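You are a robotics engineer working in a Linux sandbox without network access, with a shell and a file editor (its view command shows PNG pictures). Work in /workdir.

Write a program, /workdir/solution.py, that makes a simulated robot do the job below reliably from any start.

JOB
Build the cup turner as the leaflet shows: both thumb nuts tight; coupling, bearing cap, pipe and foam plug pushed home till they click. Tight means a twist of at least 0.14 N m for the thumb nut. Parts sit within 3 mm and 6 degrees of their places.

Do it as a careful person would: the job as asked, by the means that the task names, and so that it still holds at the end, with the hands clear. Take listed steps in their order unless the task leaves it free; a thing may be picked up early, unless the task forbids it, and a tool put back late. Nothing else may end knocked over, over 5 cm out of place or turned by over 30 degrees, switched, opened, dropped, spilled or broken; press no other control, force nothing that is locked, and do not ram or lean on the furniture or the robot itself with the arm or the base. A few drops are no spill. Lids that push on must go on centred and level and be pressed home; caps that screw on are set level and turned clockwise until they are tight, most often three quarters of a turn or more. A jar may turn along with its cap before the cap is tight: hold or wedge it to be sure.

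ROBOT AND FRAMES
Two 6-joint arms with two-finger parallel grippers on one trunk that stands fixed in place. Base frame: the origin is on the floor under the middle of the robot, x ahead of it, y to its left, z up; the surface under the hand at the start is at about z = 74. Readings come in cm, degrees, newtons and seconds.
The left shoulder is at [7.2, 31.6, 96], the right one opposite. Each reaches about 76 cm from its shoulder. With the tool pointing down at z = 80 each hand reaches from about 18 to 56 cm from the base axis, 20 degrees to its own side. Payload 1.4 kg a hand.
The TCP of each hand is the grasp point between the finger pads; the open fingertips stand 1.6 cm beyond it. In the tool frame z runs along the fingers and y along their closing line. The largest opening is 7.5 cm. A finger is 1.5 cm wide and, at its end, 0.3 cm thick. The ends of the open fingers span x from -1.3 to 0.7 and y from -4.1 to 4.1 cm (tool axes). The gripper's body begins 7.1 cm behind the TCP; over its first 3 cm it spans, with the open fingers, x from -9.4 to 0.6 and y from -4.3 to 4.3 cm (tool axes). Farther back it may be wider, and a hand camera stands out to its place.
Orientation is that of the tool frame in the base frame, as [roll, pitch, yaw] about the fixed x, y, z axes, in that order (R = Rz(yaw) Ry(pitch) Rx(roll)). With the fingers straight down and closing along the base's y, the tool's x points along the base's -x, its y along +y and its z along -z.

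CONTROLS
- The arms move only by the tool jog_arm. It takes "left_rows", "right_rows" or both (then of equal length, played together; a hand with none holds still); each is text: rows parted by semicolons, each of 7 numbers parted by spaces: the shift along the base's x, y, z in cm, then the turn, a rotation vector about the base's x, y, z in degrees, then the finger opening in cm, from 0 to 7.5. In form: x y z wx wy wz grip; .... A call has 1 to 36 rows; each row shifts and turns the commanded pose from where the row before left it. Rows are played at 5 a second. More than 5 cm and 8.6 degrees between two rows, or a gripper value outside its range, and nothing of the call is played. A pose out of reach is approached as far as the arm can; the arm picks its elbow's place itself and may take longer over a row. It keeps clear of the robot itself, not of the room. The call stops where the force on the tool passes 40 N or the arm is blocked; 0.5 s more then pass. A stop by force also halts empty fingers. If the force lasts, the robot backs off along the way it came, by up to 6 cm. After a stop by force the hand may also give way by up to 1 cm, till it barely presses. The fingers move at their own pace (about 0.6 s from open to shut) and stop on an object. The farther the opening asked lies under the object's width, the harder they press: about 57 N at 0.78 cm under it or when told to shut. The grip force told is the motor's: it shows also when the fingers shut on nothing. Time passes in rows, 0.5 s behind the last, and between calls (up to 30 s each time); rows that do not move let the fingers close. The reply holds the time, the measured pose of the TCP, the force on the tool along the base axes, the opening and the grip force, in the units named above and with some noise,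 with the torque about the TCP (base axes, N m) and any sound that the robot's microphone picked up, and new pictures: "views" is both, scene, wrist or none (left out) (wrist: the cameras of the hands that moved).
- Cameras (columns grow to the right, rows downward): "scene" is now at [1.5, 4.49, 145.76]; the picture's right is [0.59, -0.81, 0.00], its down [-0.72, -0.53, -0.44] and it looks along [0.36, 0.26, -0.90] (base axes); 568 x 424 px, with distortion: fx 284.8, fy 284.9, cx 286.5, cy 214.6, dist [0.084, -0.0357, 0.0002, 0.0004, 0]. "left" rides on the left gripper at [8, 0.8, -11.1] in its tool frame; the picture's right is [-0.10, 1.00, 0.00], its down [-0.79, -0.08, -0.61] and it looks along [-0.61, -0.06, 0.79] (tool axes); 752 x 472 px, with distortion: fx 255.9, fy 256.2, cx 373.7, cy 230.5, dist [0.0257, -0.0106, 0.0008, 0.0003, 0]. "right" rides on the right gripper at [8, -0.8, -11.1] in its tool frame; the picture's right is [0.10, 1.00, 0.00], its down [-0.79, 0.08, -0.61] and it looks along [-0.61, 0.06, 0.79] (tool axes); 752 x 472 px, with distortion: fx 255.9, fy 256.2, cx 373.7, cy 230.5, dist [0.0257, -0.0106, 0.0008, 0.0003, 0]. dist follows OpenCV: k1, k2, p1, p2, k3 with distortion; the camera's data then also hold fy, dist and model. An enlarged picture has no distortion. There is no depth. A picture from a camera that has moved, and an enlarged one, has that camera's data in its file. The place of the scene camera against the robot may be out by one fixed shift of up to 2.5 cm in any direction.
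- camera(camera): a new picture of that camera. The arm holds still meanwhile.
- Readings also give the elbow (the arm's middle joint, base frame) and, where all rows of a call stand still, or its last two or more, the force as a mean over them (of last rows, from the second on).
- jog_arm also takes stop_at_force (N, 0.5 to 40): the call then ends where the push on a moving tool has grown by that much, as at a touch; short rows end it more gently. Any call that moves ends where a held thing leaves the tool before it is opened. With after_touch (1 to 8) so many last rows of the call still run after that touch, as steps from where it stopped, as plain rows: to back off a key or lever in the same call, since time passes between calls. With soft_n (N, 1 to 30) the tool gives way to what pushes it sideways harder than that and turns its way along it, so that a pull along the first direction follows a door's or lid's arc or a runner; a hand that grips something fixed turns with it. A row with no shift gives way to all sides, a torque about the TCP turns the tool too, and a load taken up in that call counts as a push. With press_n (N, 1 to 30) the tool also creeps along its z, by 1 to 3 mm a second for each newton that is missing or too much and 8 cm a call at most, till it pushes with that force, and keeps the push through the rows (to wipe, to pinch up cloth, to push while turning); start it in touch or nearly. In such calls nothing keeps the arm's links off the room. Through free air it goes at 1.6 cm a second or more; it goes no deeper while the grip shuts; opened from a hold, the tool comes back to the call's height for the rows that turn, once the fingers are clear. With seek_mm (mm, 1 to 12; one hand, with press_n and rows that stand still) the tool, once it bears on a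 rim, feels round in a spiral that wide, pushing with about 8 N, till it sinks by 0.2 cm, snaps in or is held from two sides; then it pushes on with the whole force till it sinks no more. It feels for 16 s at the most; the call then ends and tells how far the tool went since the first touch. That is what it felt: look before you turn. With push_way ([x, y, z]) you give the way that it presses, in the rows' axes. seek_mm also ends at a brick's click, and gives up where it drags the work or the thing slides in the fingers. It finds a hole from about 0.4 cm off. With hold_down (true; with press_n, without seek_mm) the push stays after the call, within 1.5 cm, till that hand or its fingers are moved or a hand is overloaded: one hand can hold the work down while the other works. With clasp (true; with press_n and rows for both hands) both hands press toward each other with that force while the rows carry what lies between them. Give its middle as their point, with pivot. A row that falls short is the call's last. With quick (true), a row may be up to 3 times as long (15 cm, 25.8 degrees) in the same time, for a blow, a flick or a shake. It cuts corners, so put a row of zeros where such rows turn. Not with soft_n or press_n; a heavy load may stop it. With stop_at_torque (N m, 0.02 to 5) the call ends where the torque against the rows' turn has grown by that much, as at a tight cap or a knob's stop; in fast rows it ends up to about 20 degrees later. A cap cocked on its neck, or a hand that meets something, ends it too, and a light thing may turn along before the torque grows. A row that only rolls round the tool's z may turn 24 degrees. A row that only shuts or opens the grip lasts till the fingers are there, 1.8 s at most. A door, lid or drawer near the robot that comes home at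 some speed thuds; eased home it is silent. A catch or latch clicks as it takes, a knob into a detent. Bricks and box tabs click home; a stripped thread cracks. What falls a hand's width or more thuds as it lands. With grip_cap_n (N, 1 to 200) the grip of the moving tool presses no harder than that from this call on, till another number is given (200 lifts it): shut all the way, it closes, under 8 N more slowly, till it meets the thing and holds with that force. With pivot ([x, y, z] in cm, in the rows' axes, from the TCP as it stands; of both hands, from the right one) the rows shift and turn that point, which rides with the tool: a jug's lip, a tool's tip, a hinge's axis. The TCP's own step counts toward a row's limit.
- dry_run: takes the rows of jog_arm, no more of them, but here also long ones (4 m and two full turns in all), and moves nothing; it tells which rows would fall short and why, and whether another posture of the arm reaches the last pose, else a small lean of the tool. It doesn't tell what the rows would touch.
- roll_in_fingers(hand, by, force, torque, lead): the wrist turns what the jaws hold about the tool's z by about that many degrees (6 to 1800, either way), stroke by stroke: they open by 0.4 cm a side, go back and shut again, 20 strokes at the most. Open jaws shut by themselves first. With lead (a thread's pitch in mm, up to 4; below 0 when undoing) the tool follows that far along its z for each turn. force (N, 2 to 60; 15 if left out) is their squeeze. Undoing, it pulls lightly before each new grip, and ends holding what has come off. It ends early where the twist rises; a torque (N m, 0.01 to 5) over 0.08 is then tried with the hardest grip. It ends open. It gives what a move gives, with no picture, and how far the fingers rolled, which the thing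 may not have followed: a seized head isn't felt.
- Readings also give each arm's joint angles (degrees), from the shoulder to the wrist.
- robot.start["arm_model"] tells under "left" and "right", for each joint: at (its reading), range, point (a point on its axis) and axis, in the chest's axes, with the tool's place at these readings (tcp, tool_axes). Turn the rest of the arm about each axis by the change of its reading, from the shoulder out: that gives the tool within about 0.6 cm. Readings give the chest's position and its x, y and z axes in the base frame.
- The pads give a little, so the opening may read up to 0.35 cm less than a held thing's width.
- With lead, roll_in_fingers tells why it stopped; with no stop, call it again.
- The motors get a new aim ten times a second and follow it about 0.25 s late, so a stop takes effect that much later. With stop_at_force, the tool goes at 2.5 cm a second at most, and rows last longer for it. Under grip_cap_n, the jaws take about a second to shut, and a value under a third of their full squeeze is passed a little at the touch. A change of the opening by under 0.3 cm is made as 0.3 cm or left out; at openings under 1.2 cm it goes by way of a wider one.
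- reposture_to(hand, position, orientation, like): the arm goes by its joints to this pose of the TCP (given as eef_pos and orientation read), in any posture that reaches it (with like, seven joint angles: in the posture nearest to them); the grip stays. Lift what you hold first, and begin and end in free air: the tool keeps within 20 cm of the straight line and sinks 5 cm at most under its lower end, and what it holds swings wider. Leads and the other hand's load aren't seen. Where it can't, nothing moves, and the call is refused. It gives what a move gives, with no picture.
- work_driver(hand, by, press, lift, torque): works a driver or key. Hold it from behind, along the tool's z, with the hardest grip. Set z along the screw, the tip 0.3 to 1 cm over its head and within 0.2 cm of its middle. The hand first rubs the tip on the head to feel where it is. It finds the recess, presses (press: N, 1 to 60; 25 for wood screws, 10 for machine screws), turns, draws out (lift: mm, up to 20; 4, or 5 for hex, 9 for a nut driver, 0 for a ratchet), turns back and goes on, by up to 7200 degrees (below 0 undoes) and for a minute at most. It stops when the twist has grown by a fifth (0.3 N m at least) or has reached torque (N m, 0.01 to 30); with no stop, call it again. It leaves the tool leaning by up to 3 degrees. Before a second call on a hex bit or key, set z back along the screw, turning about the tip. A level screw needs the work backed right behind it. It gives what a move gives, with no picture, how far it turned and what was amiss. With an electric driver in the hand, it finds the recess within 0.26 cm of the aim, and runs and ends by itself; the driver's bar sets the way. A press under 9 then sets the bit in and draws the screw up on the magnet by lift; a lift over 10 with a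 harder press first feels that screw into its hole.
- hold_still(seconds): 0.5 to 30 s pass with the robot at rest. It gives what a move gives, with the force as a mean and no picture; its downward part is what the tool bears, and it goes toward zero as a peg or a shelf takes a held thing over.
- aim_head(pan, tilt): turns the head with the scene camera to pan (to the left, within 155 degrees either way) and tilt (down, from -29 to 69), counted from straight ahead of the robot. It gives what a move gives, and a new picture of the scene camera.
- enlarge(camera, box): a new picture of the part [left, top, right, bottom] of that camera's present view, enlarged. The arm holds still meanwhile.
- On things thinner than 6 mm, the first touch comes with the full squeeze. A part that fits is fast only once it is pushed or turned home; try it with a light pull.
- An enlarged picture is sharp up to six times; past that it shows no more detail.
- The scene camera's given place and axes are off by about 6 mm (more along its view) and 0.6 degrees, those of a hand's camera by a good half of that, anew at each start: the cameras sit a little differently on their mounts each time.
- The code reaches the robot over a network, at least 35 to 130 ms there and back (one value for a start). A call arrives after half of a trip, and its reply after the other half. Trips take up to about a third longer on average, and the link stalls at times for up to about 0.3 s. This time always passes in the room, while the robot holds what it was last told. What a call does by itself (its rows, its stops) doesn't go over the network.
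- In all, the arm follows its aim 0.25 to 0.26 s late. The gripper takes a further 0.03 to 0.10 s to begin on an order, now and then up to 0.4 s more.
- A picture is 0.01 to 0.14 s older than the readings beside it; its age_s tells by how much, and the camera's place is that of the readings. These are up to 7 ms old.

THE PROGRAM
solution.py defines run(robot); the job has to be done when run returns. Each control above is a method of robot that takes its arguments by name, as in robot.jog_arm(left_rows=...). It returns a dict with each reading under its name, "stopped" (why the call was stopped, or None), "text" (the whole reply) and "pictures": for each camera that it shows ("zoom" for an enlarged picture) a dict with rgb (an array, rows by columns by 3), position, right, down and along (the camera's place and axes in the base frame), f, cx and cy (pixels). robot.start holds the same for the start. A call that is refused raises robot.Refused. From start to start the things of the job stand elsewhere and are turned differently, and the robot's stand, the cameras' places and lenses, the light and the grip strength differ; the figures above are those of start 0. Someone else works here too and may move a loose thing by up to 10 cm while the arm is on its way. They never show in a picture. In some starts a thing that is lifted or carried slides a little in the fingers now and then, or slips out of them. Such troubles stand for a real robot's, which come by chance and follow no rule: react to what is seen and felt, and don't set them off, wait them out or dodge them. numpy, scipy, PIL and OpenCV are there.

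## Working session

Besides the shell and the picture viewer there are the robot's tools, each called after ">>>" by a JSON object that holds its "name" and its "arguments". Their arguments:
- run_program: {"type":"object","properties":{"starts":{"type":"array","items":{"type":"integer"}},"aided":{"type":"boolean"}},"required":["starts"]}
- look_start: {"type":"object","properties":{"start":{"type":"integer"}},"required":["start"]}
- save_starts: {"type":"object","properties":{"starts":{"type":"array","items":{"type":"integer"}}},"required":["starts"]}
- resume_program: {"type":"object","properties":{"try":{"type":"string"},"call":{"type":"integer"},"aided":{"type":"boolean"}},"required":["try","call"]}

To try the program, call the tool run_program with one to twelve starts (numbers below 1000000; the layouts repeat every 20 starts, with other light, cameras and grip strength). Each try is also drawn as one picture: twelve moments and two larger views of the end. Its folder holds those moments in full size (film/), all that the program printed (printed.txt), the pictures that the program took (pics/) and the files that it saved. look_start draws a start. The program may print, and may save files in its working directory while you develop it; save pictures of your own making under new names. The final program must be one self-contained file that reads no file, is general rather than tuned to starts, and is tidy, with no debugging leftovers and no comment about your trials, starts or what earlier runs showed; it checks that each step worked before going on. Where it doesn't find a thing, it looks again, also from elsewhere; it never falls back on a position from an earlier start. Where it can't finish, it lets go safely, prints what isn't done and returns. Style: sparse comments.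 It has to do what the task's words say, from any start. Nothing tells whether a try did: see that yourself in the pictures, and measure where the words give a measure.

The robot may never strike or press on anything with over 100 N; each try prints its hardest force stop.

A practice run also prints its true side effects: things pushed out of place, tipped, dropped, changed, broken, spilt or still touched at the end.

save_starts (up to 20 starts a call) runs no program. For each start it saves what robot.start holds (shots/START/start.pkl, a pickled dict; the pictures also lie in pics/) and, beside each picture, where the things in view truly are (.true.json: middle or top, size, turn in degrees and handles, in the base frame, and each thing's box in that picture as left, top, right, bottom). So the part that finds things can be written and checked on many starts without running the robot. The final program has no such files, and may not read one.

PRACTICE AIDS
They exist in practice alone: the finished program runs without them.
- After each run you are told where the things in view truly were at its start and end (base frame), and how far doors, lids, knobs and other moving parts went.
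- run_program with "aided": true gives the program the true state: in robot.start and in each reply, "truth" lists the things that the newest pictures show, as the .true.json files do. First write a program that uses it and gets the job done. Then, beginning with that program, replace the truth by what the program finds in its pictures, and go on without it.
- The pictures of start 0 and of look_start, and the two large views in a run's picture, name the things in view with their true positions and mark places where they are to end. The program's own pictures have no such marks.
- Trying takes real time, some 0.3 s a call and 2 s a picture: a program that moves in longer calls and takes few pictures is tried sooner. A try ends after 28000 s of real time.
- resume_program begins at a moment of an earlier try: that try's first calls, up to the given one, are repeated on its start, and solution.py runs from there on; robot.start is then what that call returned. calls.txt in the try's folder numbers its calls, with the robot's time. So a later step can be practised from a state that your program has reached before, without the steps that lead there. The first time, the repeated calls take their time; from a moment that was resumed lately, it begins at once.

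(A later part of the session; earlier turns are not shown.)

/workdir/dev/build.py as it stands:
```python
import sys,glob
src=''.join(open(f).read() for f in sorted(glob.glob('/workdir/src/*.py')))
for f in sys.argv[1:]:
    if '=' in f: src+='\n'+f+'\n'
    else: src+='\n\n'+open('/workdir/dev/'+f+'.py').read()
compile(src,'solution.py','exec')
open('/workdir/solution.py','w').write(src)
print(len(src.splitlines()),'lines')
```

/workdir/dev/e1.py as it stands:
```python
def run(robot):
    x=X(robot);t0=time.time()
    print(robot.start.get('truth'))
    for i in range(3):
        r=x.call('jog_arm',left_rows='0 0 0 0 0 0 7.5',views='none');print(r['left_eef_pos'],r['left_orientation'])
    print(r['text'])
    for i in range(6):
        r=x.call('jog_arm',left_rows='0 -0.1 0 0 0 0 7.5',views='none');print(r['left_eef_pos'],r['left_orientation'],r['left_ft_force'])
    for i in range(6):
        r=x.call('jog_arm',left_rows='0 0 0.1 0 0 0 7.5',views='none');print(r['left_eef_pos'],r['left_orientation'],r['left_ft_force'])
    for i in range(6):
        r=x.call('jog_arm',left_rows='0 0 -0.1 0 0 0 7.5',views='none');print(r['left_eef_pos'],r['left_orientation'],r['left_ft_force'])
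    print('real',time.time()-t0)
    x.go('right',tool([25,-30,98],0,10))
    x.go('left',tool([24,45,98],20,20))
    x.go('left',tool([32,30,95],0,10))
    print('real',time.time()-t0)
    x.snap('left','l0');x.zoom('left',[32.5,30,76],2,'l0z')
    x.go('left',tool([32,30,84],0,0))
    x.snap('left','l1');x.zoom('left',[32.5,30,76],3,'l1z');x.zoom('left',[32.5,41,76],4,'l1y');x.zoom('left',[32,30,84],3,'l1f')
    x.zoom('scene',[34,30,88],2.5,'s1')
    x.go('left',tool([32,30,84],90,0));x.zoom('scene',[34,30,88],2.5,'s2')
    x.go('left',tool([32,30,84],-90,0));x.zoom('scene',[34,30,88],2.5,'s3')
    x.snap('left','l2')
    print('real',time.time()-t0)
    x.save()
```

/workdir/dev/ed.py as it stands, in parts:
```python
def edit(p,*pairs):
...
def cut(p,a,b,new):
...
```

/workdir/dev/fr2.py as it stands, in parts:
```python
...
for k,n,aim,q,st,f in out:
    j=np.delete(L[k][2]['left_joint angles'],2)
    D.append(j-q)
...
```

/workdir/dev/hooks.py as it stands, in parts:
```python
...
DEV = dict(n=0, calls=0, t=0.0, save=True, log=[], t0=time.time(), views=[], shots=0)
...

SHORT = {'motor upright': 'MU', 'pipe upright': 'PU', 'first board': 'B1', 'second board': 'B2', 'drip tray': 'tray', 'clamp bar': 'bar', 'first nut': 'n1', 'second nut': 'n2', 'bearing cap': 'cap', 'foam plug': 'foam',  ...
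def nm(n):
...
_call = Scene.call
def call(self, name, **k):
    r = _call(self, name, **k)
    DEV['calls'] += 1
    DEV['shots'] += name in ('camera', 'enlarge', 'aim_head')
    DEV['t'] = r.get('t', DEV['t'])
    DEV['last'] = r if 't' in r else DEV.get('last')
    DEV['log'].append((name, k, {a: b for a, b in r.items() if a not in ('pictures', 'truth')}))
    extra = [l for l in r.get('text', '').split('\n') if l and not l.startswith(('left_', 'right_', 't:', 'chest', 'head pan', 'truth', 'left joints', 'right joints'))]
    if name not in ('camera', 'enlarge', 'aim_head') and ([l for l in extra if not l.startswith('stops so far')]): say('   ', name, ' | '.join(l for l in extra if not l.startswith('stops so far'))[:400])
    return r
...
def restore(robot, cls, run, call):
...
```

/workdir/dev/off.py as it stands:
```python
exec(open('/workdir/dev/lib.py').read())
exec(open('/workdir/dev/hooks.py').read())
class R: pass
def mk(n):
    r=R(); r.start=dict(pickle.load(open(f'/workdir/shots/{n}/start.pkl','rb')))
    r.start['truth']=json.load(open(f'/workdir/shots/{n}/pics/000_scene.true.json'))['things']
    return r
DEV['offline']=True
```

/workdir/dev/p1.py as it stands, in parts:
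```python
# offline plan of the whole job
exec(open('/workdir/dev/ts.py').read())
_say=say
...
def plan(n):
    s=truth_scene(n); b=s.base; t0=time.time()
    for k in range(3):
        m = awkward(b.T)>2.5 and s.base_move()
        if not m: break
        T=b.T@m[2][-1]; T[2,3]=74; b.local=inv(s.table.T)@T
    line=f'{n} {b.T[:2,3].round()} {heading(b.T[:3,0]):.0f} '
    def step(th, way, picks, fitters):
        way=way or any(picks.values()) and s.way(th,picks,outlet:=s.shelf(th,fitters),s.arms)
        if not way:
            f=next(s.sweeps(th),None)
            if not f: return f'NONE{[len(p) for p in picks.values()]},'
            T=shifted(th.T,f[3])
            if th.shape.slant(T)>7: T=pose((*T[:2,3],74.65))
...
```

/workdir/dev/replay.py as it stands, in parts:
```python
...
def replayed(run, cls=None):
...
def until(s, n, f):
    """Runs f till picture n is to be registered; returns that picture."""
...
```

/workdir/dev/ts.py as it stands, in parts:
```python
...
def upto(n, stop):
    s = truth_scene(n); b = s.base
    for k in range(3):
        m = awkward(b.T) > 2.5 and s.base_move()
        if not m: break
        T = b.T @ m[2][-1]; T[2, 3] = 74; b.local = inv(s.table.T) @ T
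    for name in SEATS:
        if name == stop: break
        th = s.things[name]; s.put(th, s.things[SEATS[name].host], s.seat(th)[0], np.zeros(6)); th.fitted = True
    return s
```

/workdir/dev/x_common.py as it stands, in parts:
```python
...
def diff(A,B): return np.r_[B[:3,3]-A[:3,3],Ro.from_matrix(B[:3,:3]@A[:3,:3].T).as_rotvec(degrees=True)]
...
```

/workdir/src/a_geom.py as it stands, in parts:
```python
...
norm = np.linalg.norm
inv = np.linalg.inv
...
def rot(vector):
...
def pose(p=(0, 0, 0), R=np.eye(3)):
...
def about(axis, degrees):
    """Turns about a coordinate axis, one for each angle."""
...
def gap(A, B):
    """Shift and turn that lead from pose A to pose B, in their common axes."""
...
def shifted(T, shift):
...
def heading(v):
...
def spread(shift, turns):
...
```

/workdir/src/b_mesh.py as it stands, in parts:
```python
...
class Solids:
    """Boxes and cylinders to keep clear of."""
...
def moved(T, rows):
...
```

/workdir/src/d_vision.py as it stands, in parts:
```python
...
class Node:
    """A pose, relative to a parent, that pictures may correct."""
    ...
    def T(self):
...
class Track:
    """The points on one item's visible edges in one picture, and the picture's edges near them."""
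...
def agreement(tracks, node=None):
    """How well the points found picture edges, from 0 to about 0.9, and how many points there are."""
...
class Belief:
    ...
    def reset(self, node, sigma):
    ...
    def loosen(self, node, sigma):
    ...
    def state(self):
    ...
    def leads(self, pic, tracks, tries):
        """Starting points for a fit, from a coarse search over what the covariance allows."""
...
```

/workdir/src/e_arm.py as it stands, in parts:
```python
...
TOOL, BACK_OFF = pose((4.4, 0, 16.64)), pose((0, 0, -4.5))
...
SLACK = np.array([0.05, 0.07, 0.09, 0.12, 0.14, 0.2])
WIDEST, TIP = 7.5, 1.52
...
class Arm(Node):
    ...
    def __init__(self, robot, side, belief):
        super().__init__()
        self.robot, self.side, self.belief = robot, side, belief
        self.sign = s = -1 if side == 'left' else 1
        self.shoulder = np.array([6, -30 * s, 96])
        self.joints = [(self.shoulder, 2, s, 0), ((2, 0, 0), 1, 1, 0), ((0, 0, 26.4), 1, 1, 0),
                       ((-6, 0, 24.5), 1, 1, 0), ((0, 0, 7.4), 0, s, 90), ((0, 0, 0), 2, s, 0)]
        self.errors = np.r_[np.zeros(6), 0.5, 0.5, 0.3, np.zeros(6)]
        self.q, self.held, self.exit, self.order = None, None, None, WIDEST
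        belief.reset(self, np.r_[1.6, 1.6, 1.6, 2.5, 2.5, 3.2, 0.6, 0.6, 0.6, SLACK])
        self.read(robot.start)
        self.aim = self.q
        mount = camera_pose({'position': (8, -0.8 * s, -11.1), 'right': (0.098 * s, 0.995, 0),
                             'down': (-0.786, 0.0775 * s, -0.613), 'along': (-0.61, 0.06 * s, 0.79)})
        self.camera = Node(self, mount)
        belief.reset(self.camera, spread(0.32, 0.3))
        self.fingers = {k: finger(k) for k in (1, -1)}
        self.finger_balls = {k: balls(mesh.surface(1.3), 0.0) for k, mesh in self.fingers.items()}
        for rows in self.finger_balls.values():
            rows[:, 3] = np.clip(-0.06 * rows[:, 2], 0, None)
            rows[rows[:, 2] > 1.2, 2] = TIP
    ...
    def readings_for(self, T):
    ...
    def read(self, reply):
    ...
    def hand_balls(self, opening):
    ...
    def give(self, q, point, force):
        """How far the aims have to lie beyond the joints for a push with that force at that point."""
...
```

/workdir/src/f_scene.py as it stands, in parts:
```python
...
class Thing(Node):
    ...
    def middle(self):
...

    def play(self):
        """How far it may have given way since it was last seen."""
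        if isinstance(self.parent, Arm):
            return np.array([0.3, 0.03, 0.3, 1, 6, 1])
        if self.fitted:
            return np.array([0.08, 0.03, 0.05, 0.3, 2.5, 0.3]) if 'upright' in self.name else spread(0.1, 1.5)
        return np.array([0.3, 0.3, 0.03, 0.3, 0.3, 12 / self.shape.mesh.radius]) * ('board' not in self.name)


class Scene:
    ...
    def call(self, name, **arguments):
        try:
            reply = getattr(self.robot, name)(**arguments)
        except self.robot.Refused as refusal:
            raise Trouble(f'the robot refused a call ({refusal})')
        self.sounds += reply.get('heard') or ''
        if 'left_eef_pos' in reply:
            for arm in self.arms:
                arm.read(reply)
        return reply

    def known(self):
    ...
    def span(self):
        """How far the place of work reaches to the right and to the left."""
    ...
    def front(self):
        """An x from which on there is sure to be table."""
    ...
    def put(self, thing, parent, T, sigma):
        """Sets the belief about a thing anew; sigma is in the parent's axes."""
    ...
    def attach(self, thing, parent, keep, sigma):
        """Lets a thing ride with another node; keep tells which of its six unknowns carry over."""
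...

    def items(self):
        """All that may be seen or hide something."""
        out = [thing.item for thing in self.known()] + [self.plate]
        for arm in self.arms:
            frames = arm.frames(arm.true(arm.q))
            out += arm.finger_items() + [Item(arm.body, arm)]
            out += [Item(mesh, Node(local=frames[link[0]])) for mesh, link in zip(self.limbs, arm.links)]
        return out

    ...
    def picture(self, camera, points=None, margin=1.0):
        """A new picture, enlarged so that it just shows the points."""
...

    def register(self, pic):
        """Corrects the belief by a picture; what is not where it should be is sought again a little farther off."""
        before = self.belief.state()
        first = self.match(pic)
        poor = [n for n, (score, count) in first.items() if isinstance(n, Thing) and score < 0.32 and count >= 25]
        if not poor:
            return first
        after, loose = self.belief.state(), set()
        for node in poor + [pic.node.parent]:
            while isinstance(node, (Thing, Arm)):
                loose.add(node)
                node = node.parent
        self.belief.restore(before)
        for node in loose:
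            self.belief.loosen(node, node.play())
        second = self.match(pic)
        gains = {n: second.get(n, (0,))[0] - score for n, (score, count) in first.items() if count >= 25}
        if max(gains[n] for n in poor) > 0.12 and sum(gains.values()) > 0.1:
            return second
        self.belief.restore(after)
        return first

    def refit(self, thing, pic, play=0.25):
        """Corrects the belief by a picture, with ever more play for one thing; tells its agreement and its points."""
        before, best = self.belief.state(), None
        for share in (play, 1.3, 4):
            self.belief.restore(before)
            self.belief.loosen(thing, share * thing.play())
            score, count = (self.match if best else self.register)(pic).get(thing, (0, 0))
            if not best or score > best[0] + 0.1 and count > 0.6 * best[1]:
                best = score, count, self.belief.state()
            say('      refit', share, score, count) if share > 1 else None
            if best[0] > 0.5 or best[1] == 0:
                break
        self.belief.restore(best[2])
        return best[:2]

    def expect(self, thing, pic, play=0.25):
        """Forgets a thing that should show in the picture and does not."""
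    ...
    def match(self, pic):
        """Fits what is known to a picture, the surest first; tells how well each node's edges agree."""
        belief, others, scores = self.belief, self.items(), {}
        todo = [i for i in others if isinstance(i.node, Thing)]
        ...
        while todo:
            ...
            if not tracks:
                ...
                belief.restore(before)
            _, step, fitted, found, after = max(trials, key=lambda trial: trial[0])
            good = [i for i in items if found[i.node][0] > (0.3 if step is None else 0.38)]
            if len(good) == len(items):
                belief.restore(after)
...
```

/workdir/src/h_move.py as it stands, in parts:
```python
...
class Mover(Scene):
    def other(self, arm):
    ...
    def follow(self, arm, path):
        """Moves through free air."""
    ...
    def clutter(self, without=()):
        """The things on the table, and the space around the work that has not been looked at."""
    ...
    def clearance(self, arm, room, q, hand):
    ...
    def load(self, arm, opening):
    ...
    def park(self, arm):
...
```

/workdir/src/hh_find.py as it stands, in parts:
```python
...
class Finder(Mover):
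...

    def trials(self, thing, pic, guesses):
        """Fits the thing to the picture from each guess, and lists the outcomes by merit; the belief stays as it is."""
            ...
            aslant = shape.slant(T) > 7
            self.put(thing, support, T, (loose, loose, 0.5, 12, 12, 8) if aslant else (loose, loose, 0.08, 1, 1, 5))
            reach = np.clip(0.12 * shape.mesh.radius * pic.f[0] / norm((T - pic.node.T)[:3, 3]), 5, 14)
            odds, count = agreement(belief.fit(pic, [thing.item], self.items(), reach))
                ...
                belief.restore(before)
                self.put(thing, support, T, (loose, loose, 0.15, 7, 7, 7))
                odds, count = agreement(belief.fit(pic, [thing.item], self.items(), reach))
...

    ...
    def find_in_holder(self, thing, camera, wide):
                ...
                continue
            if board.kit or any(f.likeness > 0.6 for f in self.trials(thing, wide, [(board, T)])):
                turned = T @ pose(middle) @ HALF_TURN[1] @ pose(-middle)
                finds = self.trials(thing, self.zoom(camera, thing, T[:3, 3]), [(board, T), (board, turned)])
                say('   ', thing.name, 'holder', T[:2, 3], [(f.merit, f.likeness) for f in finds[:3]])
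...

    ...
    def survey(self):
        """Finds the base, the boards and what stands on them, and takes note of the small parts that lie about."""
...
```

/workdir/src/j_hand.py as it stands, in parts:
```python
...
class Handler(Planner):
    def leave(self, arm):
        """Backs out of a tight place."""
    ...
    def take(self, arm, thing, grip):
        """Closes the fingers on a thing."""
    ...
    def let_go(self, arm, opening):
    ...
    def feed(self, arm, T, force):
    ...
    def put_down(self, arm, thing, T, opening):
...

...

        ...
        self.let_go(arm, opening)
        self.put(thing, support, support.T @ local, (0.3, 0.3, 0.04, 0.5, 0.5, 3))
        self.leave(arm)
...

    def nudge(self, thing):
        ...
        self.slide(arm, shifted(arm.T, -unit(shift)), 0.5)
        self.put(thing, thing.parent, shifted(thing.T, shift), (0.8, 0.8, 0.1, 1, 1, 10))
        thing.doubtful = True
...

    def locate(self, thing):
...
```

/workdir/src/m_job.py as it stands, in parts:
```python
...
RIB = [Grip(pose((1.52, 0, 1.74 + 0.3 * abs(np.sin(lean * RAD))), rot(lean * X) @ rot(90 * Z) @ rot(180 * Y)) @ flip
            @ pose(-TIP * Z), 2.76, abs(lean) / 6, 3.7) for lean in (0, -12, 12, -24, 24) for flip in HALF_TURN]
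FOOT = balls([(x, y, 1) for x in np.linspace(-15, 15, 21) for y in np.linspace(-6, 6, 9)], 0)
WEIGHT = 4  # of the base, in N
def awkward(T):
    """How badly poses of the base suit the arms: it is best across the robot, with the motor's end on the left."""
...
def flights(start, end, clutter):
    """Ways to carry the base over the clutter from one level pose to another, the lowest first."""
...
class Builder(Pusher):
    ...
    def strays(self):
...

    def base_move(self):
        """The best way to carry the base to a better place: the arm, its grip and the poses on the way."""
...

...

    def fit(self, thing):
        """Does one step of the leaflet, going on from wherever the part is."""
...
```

View /tmp/m.png

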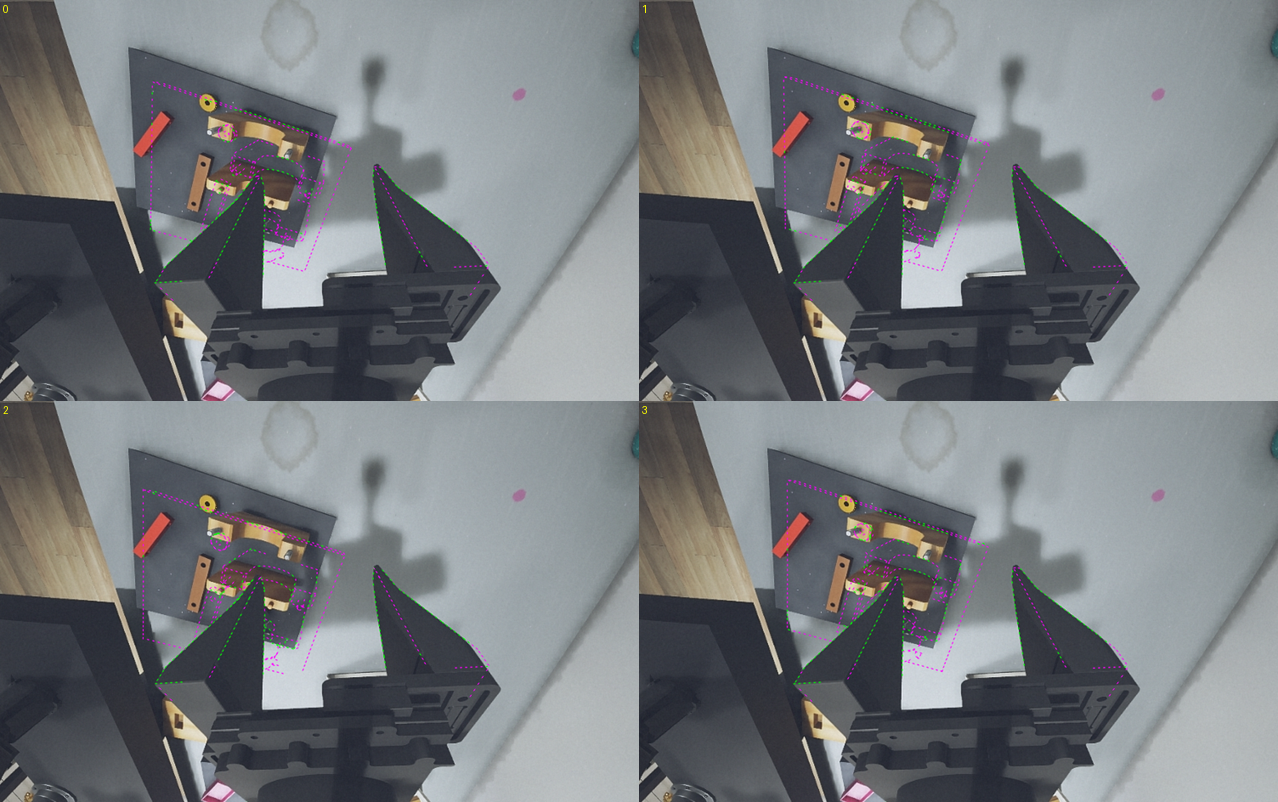

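```bash
cd /workdir; export OMP_NUM_THREADS=1 OPENBLAS_NUM_THREADS=1; cat > /tmp/a.py <<'E'
exec(open('/workdir/dev/replay.py').read())
_say=say
def say(*a): pass
s=replayed('040_start11')
pic=until(s,5,s.survey)
r=s.robot
for i in (23,24,25,26,27): print(r.log[i][0], r.log[i][2].get('t'), r.log[i][2].get('left_joint angles'), r.log[i][2].get('left_eef_pos'), r.log[i][2].get('left_ft_force'))
print(r.log[25][1])
for i in (24,26,27):
    d=json.load(open(r.files[i])); print({k:v for k,v in d.items() if k in('position','along','age_s','right')})
print(pic.node.T[:3,3], pic.node.T[:3,2])
B=s.things['first board']; print(B.T[:3,3],heading(B.T[:3,0]))
# free camera
free=Node(None,pic.node.T); s.belief.reset(free,spread(4,6)); pic.node=free
others=s.items()
batch=[t for t in [Track(pic,i,others) for i in others if isinstance(i.node,Thing)] if t.count>=10]
b=s.belief.state(); T0=free.T
for step in s.belief.leads(pic,batch,200):
    f=s.belief.fit(pic,[t.item for t in batch],[t.item for t in batch],12,step); print(agreement(f), gap(T0,free.T)); s.belief.restore(b)
E
python /tmp/a.py | cut -c1-900
```

```text
jog_arm 30.9 [21.6, -0.9, 0.0, 116.9, 67.7, 104.4, -77.6] [31.22, 28.91, 94.71] [-0.3, 1.3, 1.2]
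camera None None None None
jog_arm 37.6 [-22.8, 37.5, 0.0, 61.5, 73.3, 103.9, -103.2] [46.36, 55.79, 96.82] [-3.0, -1.2, -0.3]
camera None None None None
enlarge None None None None
{'views': 'none', 'left_rows': '1.1405 0.6984 0.5178 -0.6274 0.2987 1.7134 7.5000;1.2320 0.6608 0.3073 -0.1714 -0.1767 0.9954 7.5000;1.2112 0.7564 0.2805 -0.1534 -0.1869 0.9942 7.5000;1.1837 0.8512 0.2536 -0.1349 -0.1960 0.9933 7.5000;1.1496 0.9448 0.2268 -0.1159 -0.2040 0.9924 7.5000;1.0906 0.9197 0.1350 -0.5413 -0.1435 1.0032 7.5000;1.0667 1.1258 0.1736 -0.0780 -0.2259 0.9885 7.5000;1.0130 1.2133 0.1472 -0.0576 -0.2303 0.9879 7.5000;0.9531 1.2977 0.1210 -0.0369 -0.2335 0.9875 7.5000;0.8872 1.3787 0.0950 -0.0162 -0.2354 0.9871 7.5000;0.8154 1.4557 0.0693 0.0047 -0.2360 0.9869 7.5000;0.7381 1.5285 0.0438 0.0255 -0.2354 0.9868 7.5000;0.6554 1.5966 0.0187 0.0463 -0.2335 0.9868 7.5000;0.5677 1.6597 -0.0061 0.0670 -0.2303 0.9869 7.5000;0.4754 1.7173 -0.0305 0.0875 -0.2259 0.9871 7.5000;0.3787 1.7693 -0.0544 0.1077 -0.2202 0.9874 7.5000;0.2781 1.8151 -0.0780 0.1276 -0.2134 0.9879 7.5000;0.174
{'position': [32.95, 33.59, 107.48], 'right': [0.9651, -0.2596, -0.033], 'along': [-0.1308, -0.3693, -0.92], 'age_s': 0.031}
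{'position': [45.4, 60.5, 109.65], 'right': [0.9957, 0.0786, 0.0496], 'along': [0.0756, -0.3732, -0.9247], 'age_s': 0.031}
{'position': [45.44, 60.54, 109.63], 'right': [0.9958, 0.0788, 0.047], 'along': [0.0732, -0.3742, -0.9244], 'age_s': 0.023}
[ 44.91  63.35 107.85] [ 0.01 -0.39 -0.92]
[33.32 49.28 73.93] 77.07991261630217
(0.648917232868374, 496) [ 2.07 -2.98  0.75 -1.79 -0.58 -0.45]
(0.3265271629030692, 436) [-2.32  2.35  4.94 -9.84 -9.7   0.5 ]
(0.15200499469242393, 390) [10.35  2.77 15.68 -8.14 -2.17  9.67]
```

```bash
cd /workdir; export OMP_NUM_THREADS=1 OPENBLAS_NUM_THREADS=1; cat > /tmp/e.py <<'E'
exec(open('/workdir/dev/ed.py').read())
edit('src/e_arm.py', "        self.q, self.held, self.exit, self.order = None, None, None, WIDEST\n", "        self.q = self.held = self.exit = None\n        self.order = self.width = self.hold = WIDEST\n",
"""    def play(self):
        return np.r_[np.zeros(9), 2 * SLACK]""", """    def play(self, lost=False):
        return np.r_[np.full(6, 1.2 * lost), np.zeros(3), 2 * SLACK]""")
edit('src/f_scene.py', "    def play(self):", "    def play(self, lost=False):",
"""        return np.array([0.3, 0.3, 0.03, 0.3, 0.3, 12 / self.shape.mesh.radius]) * ('board' not in self.name)
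""", """        if 'board' in self.name:
            return np.array([1, 1, 0, 0, 0, 2]) * lost
        return np.array([0.3, 0.3, 0.03, 0.3, 0.3, 12 / self.shape.mesh.radius])
""",
"    def items(self):", '''    def deposit(self, thing, support, T, sigma, teller):
        """Lays a thing on a support, at a place that shares the errors of the node that tells it."""
        self.put(thing, teller, T, np.zeros(6))
        self.attach(thing, support, (1, 1, 0, 0, 0, 1), sigma)

    def items(self):''',
"""            _, step, fitted, found, after = max(trials, key=lambda trial: trial[0])
            good = [i for i in items if found[i.node][0] > (0.3 if step is None else 0.38)]
""", """            overall, step, fitted, found, after = max(trials, key=lambda trial: trial[0])
            good = [i for i in items if found[i.node][0] > (0.5 if overall < 0.4 else 0.3 if step is None else 0.38)]
""")
cut('src/f_scene.py', '    def register(self', '    def refit(self', '''    def register(self, pic):
        """Corrects the belief by a picture; what is not where it should be is sought again farther off."""
        before = self.belief.state()
        best = self.match(pic)
        for lost in (False, True):
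            seen = {n: found for n, found in best.items() if isinstance(n, Thing) and found[1] >= 25}
            poor = [n for n, (score, _) in seen.items() if score < 0.32]
            lying = {n: count for n, (_, count) in seen.items() if not isinstance(n.parent, Arm)}
            if not poor or lost and sum(lying.get(n, 0) for n in poor) <= 0.4 * sum(lying.values()):
                break
            after, loose = self.belief.state(), set()
            for node in poor + [pic.node.parent]:
                while isinstance(node, (Thing, Arm)):
                    loose.add(node)
                    node = node.parent
            self.belief.restore(before)
            for node in loose:
                self.belief.loosen(node, node.play(lost))
            found = self.match(pic)
            gains = {n: found.get(n, (0,))[0] - score for n, (score, _) in seen.items()}
            if max(gains[n] for n in poor) > 0.12 and sum(gains.values()) > 0.1 + 0.3 * lost:
                say('      again', lost, [nm(n) for n in poor])
                best = found
            else:
                self.belief.restore(after)
        return best

''')
edit('src/hh_find.py', "    def trials(self, thing, pic, guesses):", "    def trials(self, thing, pic, guesses, teller=None):",
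"            self.put(thing, support, T, (loose, loose, 0.5, 12, 12, 8) if aslant else (loose, loose, 0.08, 1, 1, 5))\n",
"            sigma = (loose, loose, 0.5, 12, 12, 8) if aslant else (loose, loose, 0.08, 1, 1, 5)\n            self.deposit(thing, support, T, sigma, teller or pic.node)\n",
"self.put(thing, support, T, (loose, loose, 0.15, 7, 7, 7))", "self.deposit(thing, support, T, (loose, loose, 0.15, 7, 7, 7), pic.node)",
"self.trials(thing, wide, [(board, T)])", "self.trials(thing, wide, [(board, T)], board)",
"[(board, T), (board, turned)])", "[(board, T), (board, turned)], board)")
edit('src/j_hand.py', "self.put(thing, support, support.T @ local, (0.3, 0.3, 0.04, 0.5, 0.5, 3))", "self.deposit(thing, support, support.T @ local, (0.3, 0.3, 0.04, 0.5, 0.5, 3), arm)",
"self.put(thing, thing.parent, shifted(thing.T, shift), (0.8, 0.8, 0.1, 1, 1, 10))", "self.deposit(thing, thing.parent, shifted(thing.T, shift), (0.8, 0.8, 0.1, 1, 1, 10), arm)")
cut('src/m_job.py', "    def base_move(self", "    def fit(self", '''    def flight(self, arm, grip, T):
        """The poses by which an arm with that grip can carry the base to T, if it can."""
        room, hand = self.room(arm, (self.base, self.other(arm))), arm.hand_balls(grip.opening)
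        for poses in flights(self.flat(self.base.T), T, Solids(self.clutter((self.base,)))):
            q = arm.readings_for(poses @ grip.T)
            if (arm.ease(poses @ grip.T).min() > 5 - 2 * bool(arm.held) and np.abs(np.diff(q, axis=0)).max() < 20
                    and all(self.clearance(arm, room, p, hand) > 0.8 - 0.3 * bool(arm.held) for p in q[::3])):
                return poses

    def flat(self, T):
        return pose((*T[:2, 3], self.table.T[2, 3]), rot(heading(T[:3, 0]) * Z))

    def base_move(self):
        """A better place for the base, with the arm and grip that can bring it there."""
        (low, high), now, clutter = self.span(), self.flat(self.base.T), Solids(self.clutter((self.base,)))
        limit = awkward(now) - 1 if clutter.clearance(moved(now, FOOT)) > 0.1 else np.inf
        if limit < 1.5:
            return None
        spots = [(x, y, now[2, 3]) for x in np.arange(self.front() + 7, 50, 1.5) for y in np.arange(low + 38, high - 38, 0.7)]
        places = shifted(np.repeat(about(2, np.r_[-120:-60:5, -60:240:15])[:, None], len(spots), 1), spots).reshape(-1, 4, 4)
        places = np.array([now] + [T for T in places[awkward(places) < limit] if moved(T, FOOT)[:, 0].min() > self.front() - 2])
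        gaps = np.array([clutter.clearance(moved(T, FOOT), 2.5) for T in places])
        costs = awkward(places) + np.where(gaps > 1, 2.5 - gaps, np.inf)
        for part in self.strays():
            costs += 3 * np.exp(-(norm((places @ pose((-11.5, 0, 0)) - part.T)[:, :3, 3], axis=1) / 10) ** 2)
        options = []
        for arm, grip in itertools.product(self.arms, RIB):
            ease = np.minimum(arm.ease(places @ grip.T), arm.ease(places @ grip.T @ BACK_OFF))
            extra = grip.cost + self.whim * self.belief.random.random()
            options += [(cost + extra, arm, grip, T) for cost, T, e in list(zip(costs, places, ease))[1:]
                        if cost < np.inf and min(e, ease[0]) > 5]
        options.sort(key=lambda option: option[0])
        return next((option[1:] for option in options if self.flight(*option[1:]) is not None), None)

    def drop_base(self, arm):
        """Lowers the base onto the table and lets go of it."""
        with contextlib.suppress(Trouble):
            self.feed(arm, shifted(self.flat(self.base.T), -0.1 * Z) @ inv(self.base.local), 0 * Z)
        self.let_go(arm, RIB[0].opening)
        self.deposit(self.base, self.table, self.flat(self.base.T), (0.5, 0.5, 0.03, 0.2, 0.2, 3), arm)
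        self.leave(arm)

    def place_base(self):
        """Turns and shifts the base, if need be, till both hands can work on it."""
        base = self.base
        for _ in range(5):
            self.locate(base)
            move = self.base_move()
            say('base', base.T[:2, 3], heading(base.T[:3, 0]), awkward(base.T), move and (move[0].side, move[1].cost, move[2][:2, 3], heading(move[2][:3, 0])))
            if not move:
                return
            arm, grip, T = move
            self.park(self.other(arm))
            self.take(arm, base, grip)
            poses = self.flight(arm, grip, T)
            if poses is not None:
                tools, borne = poses @ inv(base.local), np.clip(2 * (poses[:, 2, 3:] - T[2, 3]), 0, 1)
                q = arm.readings_for(tools)
                self.follow(arm, q + borne * arm.give(q, tools[:, :3, 3], WEIGHT * Z))
            self.drop_base(arm)
            self.expect(base, self.picture(arm.side))

''')
edit('dev/p1.py', """        m = awkward(b.T)>2.5 and s.base_move()
        if not m: break
        T=b.T@m[2][-1]; T[2,3]=74; b.local=inv(s.table.T)@T""", """        m = s.base_move()
        if not m: break
        b.local=inv(s.table.T)@m[2]""")
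edit('dev/ts.py', """        m = awkward(b.T) > 2.5 and s.base_move()
        if not m: break
        T = b.T @ m[2][-1]; T[2, 3] = 74; b.local = inv(s.table.T) @ T""", """        m = s.base_move()
        if not m: break
        b.local = inv(s.table.T) @ m[2]""")
edit('dev/hooks.py', "    r = _call(self, name, **k)\n", "    if len(DEV.get('troubles', [])) > globals().get('MAXT', 3) or DEV['t'] > globals().get('MAXS', 2500): raise RuntimeError('dev stop')\n    r = _call(self, name, **k)\n")
E
python /tmp/e.py; cat > /tmp/a.py <<'E'
exec(open('/workdir/dev/replay.py').read())
s=replayed('040_start11')
try: s.survey()
except SystemExit as e: print(e)
print(s.left.errors, np.sqrt(np.diag(s.belief.P)[s.left.slot]))
for t in s.known(): print(nm(t), t.middle(), end='; ')
E
python /tmp/a.py | cut -c1-260 | tail -12
```

```text
[13 14s]     pipe holder [ 43.73 -15.74] ((69.81 0.77) (68.15 1.10))
[14 14s]     foam plug holder [36.01 -8.75] ((48.15 1.19) (23.70 1.00))
[15 14s]     coupling holder [ 35.67 -16.93] ((17.02 0.81) (16.46 0.85))
[16 14s]     bush holder [ 35.38 -23.91] ((40.52 0.96) (37.37 0.93))
[18 18s]   pic3 scene x1.0 0.1s base:0.57/83(0.08) leaflet:0.79/99(0.12) B1:0.88/35(0.09) B2:0.84/86(0.08) PU:0.62/32(0.09) MU:0.56/32(0.09) motor:0.43/24(0.09) pipe:0.78/36(0.08) foam:0.71/22(0.09) coup:0.58/12(0.09) bush:0.70/20(0.09)
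[19 18s]     drip tray [ 26.75 -12.  ] ((112.53 1.15) (69.33 1.32))
[20 18s]     clamp bar [30.   49.25] ((46.39 1.19) (20.60 0.84) (20.10 0.84))
[21 18s]     first nut [29.25 31.75] ((23.85 1.22) (7.82 0.90))
[22 18s]     second nut [32.25 59.  ] ()
diverged at 22: enlarge vs jog_arm
[0.  0.  0.  0.  0.  0.  0.5 0.5 0.3 0.  0.  0.  0.  0.  0. ] [1.6  1.6  1.6  2.5  2.5  3.2  0.6  0.6  0.6  0.05 0.07 0.09 0.12 0.14 0.2 ]
base [30.06 10.34 75.11]; leaflet [61.57  7.96 87.76]; B1 [33.13 49.59 74.89]; B2 [ 34.49 -15.48  74.92]; PU [39.22 49.21 80.06]; MU [40.81 56.04 81.11]; motor [37.4  41.3  78.97]; pipe [ 44.08 -15.91  76.8 ]; foam [36.27 -8.9  78.68]; coup [ 35.92 -17.1   77.
```

```bash
cd /workdir; python dev/build.py hooks t8 MAXT=2 MAXS=1700
```

```text
2807 lines
```

>>> {"name": "run_program", "arguments": {"starts": [16,11,6]}}

```text
start 16: the program ran to its end; ended at 1123 s after 513 calls; force stops 0; side effects: ct pipe post is still touched; ct keeper is still touched; picture: runs/041_start16/film.png
truly, at the start (base frame, cm): turner base middle [41.1, 10.3, 75.0], turned -93.0 degrees; motor upright middle [45.1, 50.3, 81.0], turned -90.0 degrees; pipe upright middle [45.1, 43.3, 80.0], turned -90.0 degrees; drip tray middle [28.7, -14.2, 76.7], turned -90.0 degrees; geared motor middle [45.1, 35.2, 79.0], turned 94.0 degrees; clamp bar middle [25.2, 52.2, 76.4], turned -166.0 degrees; bearing bush middle [40.1, -29.5, 77.6], turned -103.0 degrees; thumb nut middle [31.9, 46.5, 76.4], turned -49.0 degrees; thumb nut middle [28.8, 26.8, 74.6], turned -138.0 degrees; shaft coupling middle [39.4, -22.5, 77.1], turned 96.0 degrees; bearing cap middle [36.5, 50.4, 76.4], turned 55.0 degrees; banded pipe middle [47.2, -20.2, 76.8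], turned -103.0 degrees; green foam plug middle [38.5, -14.3, 78.6], turned -84.0 degrees; pipe parts board middle [37.7, -21.2, 75.0], turned -84.0 degrees; motor parts board middle [39.1, 42.3, 75.4], turned -90.0 degrees; purple t-shirt middle [40.1, -59.0, 76.8], its own corners (two of the hem, then the upper outer ends) [[38.3, -65.3, 74.2], [47.0, -62.4, 74.2], [49.7, -59.4, 74.1], [31.9, -63.4, 74.1]], the middle of its top edge [42.2, -49.0, 74.2], 20% lying open
truly, at the end (base frame, cm): turner base middle [41.0, 10.4, 75.0], turned -93.0 degrees; motor upright middle [41.7, 21.9, 81.3], turned -93.0 degrees; pipe upright middle [41.1, 10.9, 80.4], turned -93.0 degrees; drip tray middle [40.6, 2.0, 76.6], turned -93.0 degrees; geared motor middle [41.6, 21.1, 83.6], turned 45.0 degrees; clamp bar middle [41.7, 21.9, 86.6], turned 86.0 degrees; bearing bush middle [41.1, 10.9, 83.6], turned -2.0 degrees; thumb nut middle [38.0, 22.1, 87.8], turned -64.0 degrees; thumb nut middle [45.4, 21.7, 87.8], turned 17.0 degrees; shaft coupling middle [41.5, 18.5, 83.6], turned -3.0 degrees; bearing cap middle [42.0, 12.3, 86.4], turned -93.0 degrees; banded pipe middle [47.2, -20.2, 76.8], turned -168.0 degrees; green foam plug middle [38.5, -14.3, 78.6], turned -85.0 degrees; cup turner leaflet middle [67.4, 18.5, 87.3], turned -86.0 degrees; motor parts board middle [39.1, 42.3, 75.4], turned -90.0 degrees; pipe parts board middle [37.7, -21.2, 75.0], turned -84.0 degrees
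t=1123 done: 9 troubles: ['174:the first nut is not where it was', '262:the fingers missed the first nut', '513:the bearing cap does not click']
ll
    if len(DEV.get('troubles', [])) > globals().get('MAXT', 3) or DEV['t'] > globals().get('MAXS', 2500): raise RuntimeError('dev stop')
                                                                                                          ^^^^^^^^^^^^^^^^^^^^^^^^^^^^^^
RuntimeError: dev stop

done 1020s real, cpu 154

start 11: the program ran to its end; ended at 1344 s after 617 calls; force stops 0; side effects: ct bush is still touched; picture: runs/041_start11/film.png
truly, at the start (base frame, cm): turner base middle [29.3, 9.8, 75.0], turned -11.0 degrees; motor upright middle [40.0, 55.4, 81.0], turned -103.0 degrees; pipe upright middle [38.4, 48.6, 80.0], turned -103.0 degrees; drip tray middle [24.5, -14.7, 76.7], turned 58.0 degrees; geared motor middle [36.6, 40.7, 79.0], turned 82.0 degrees; clamp bar middle [28.0, 46.0, 76.4], turned -20.0 degrees; bearing bush middle [35.0, -24.6, 77.6], turned -159.0 degrees; thumb nut middle [31.3, 58.1, 76.4], turned 86.0 degrees; thumb nut middle [29.0, 31.8, 74.6], turned 121.0 degrees; shaft coupling middle [35.3, -17.5, 77.1], turned 88.0 degrees; bearing cap middle [22.4, 53.1, 76.4], turned 58.0 degrees; banded pipe middle [43.3, -16.4, 76.8], turned -159.0 degrees; green foam plug middle [35.6, -9.4, 78.6], turned -92.0 degrees; motor parts board middle [32.3, 49.0, 75.4], turned -103.0 degrees; pipe parts board middle [33.8, -16.0, 75.0], turned -92.0 degrees; purple t-shirt middle [35.1, -54.0, 76.8], its own corners (two of the hem, then the upper outer ends) [[33.3, -60.3, 74.2], [42.0, -57.4, 74.2], [44.7, -54.4, 74.1], [26.9, -58.4, 74.1]], the middle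 of its top edge [37.2, -44.0, 74.2], 20% lying open
truly, at the end (base frame, cm): turner base middle [39.9, 14.5, 75.0], turned -90.0 degrees; motor upright middle [40.0, 26.0, 81.3], turned -90.0 degrees; pipe upright middle [39.9, 15.0, 80.3], turned -90.0 degrees; drip tray middle [39.8, 6.1, 76.6], turned 90.0 degrees; geared motor middle [40.0, 25.3, 83.6], turned 41.0 degrees; clamp bar middle [39.9, 26.0, 86.6], turned -91.0 degrees; bearing bush middle [42.0, -11.9, 86.5], turned -173.0 degrees; thumb nut middle [36.3, 26.0, 87.8], turned 52.0 degrees; thumb nut middle [43.7, 26.0, 87.8], turned 62.0 degrees; shaft coupling middle [39.9, 22.7, 83.6], turned -3.0 degrees; bearing cap middle [22.4, 53.2, 76.4], turned 70.0 degrees; banded pipe middle [56.8, -0.5, 75.1], turned 14.0 degrees; green foam plug middle [46.1, -23.0, 76.8], turned 11.0 degrees; pipe parts board middle [41.7, -2.7, 77.8], turned -82.0 degrees; cup turner leaflet middle [65.7, 8.4, 87.3], turned -76.0 degrees; purple t-shirt middle [35.1, -54.0, 76.8], its own corners (two of the hem, then the upper outer ends) [[33.3, -60.3, 74.2], [42.0, -57.4, 74.2], [44.7, -54.4, 74.1], [26.9, -58.4, 74.1]], the middle of its top edge [37.2, -44.0, 74.2], 20% lying open
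t=1336 done: 8 troubles: ['475:the bush is not where it was', '506:the fingers missed the bush', '617:the bush is not found']
ll
    if len(DEV.get('troubles', [])) > globals().get('MAXT', 3) or DEV['t'] > globals().get('MAXS', 2500): raise RuntimeError('dev stop')
                                                                                                          ^^^^^^^^^^^^^^^^^^^^^^^^^^^^^^
RuntimeError: dev stop

done 1354s real, cpu 269

start 6: the program ran to its end; ended at 640 s after 287 calls; force stops 0; side effects: none; picture: runs/041_start6/film.png
truly, at the start (base frame, cm): turner base middle [35.9, 25.1, 75.0], turned -96.0 degrees; motor upright middle [49.5, 64.0, 81.0], turned -104.0 degrees; pipe upright middle [47.8, 57.2, 80.0], turned -104.0 degrees; drip tray middle [35.0, 2.0, 76.7], turned 82.0 degrees; geared motor middle [45.9, 49.3, 79.0], turned 84.0 degrees; clamp bar middle [38.9, 68.6, 76.4], turned -157.0 degrees; bearing bush middle [44.1, -14.1, 77.6], turned -112.0 degrees; thumb nut middle [57.3, 63.6, 76.4], turned 56.0 degrees; thumb nut middle [27.6, 45.7, 74.6], turned -14.0 degrees; shaft coupling middle [43.8, -7.1, 77.1], turned 93.0 degrees; bearing cap middle [25.1, 60.5, 74.7], turned 145.0 degrees; banded pipe middle [51.8, -5.3, 76.8], turned -112.0 degrees; green foam plug middle [43.5, 1.1, 78.6], turned -88.0 degrees; pipe parts board middle [42.3, -5.7, 75.0], turned -88.0 degrees; motor parts board middle [41.8, 57.6, 75.4], turned -104.0 degrees; purple t-shirt middle [45.1, -44.0, 76.8], its own corners (two of the hem, then the upper outer ends) [[43.3, -50.3, 74.2], [52.0, -47.4, 74.2], [54.7, -44.4, 74.1], [36.9, -48.4, 74.1]], the middle of its top edge [47.2, -34.0, 74.2], 20%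 lying open
truly, at the end (base frame, cm): turner base middle [35.8, 25.1, 75.0], turned -96.0 degrees; motor upright middle [37.0, 36.6, 81.3], turned -97.0 degrees; pipe upright middle [35.9, 25.6, 80.3], turned -96.0 degrees; drip tray middle [35.1, 16.7, 76.6], turned 84.0 degrees; geared motor middle [36.9, 35.7, 83.6], turned 178.0 degrees; clamp bar middle [36.9, 36.6, 86.6], turned -97.0 degrees; bearing bush middle [44.1, -14.1, 77.6], turned -178.0 degrees; thumb nut middle [57.3, 63.6, 76.4], turned 56.0 degrees; thumb nut middle [40.7, 36.1, 87.8], turned 171.0 degrees; shaft coupling middle [43.8, -7.1, 77.1], turned 93.0 degrees; bearing cap middle [25.1, 60.5, 74.7], turned 145.0 degrees; banded pipe middle [51.8, -5.3, 76.8], turned -178.0 degrees; green foam plug middle [43.5, 1.1, 78.6], turned -88.0 degrees; motor parts board middle [41.8, 57.6, 75.4], turned -104.0 degrees; cup turner leaflet middle [72.2, 17.4, 87.3], turned -93.0 degrees
t=640 done: 6 troubles: None
like(colour), outline(pic, base.item), 0.3)
              ~~~~~~~~~~~~~~~~~~^^^^^^^^^^^^^^^^^^^^^^^^^^^^^^^^^^^^^^^^^^^^^^^^^^^^
cv2.error: OpenCV(4.12.0) /io/opencv/modules/imgproc/src/drawing.cpp:2404: error: (-215:Assertion failed) points.checkVector(2, CV_32S) >= 0 in function 'fillConvexPoly'


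done 538s real, cpu 93
```

```bash
cd /workdir; ls; ls runs | tail -8; wc -l src/*.py; cat dev/lg.sh
```

```text
dev
pics
runs
shots
solution.py
src
start0
038_start6
038_start9
039_start0
040_start11
040_start16
041_start11
041_start16
041_start6
   103 src/a_geom.py
   164 src/b_mesh.py
   183 src/c_parts.py
   329 src/d_vision.py
   199 src/e_arm.py
   220 src/f_scene.py
   133 src/h_move.py
   360 src/hh_find.py
   117 src/i_plan.py
   400 src/j_hand.py
   104 src/k_nut.py
   120 src/l_push.py
   195 src/m_job.py
  2627 total
#!/bin/bash
# usage: lg.sh [run dir prefix] ; shows the log with picture lines cut short
d=$(ls -d /workdir/runs/${1:-}* | tail -1); echo $d
awk -v W=${2:-150} '/ pic[0-9]+ /{ if (W>0) print substr($0,1,W); next } { print substr($0,1,420) }' $d/log.txt
```

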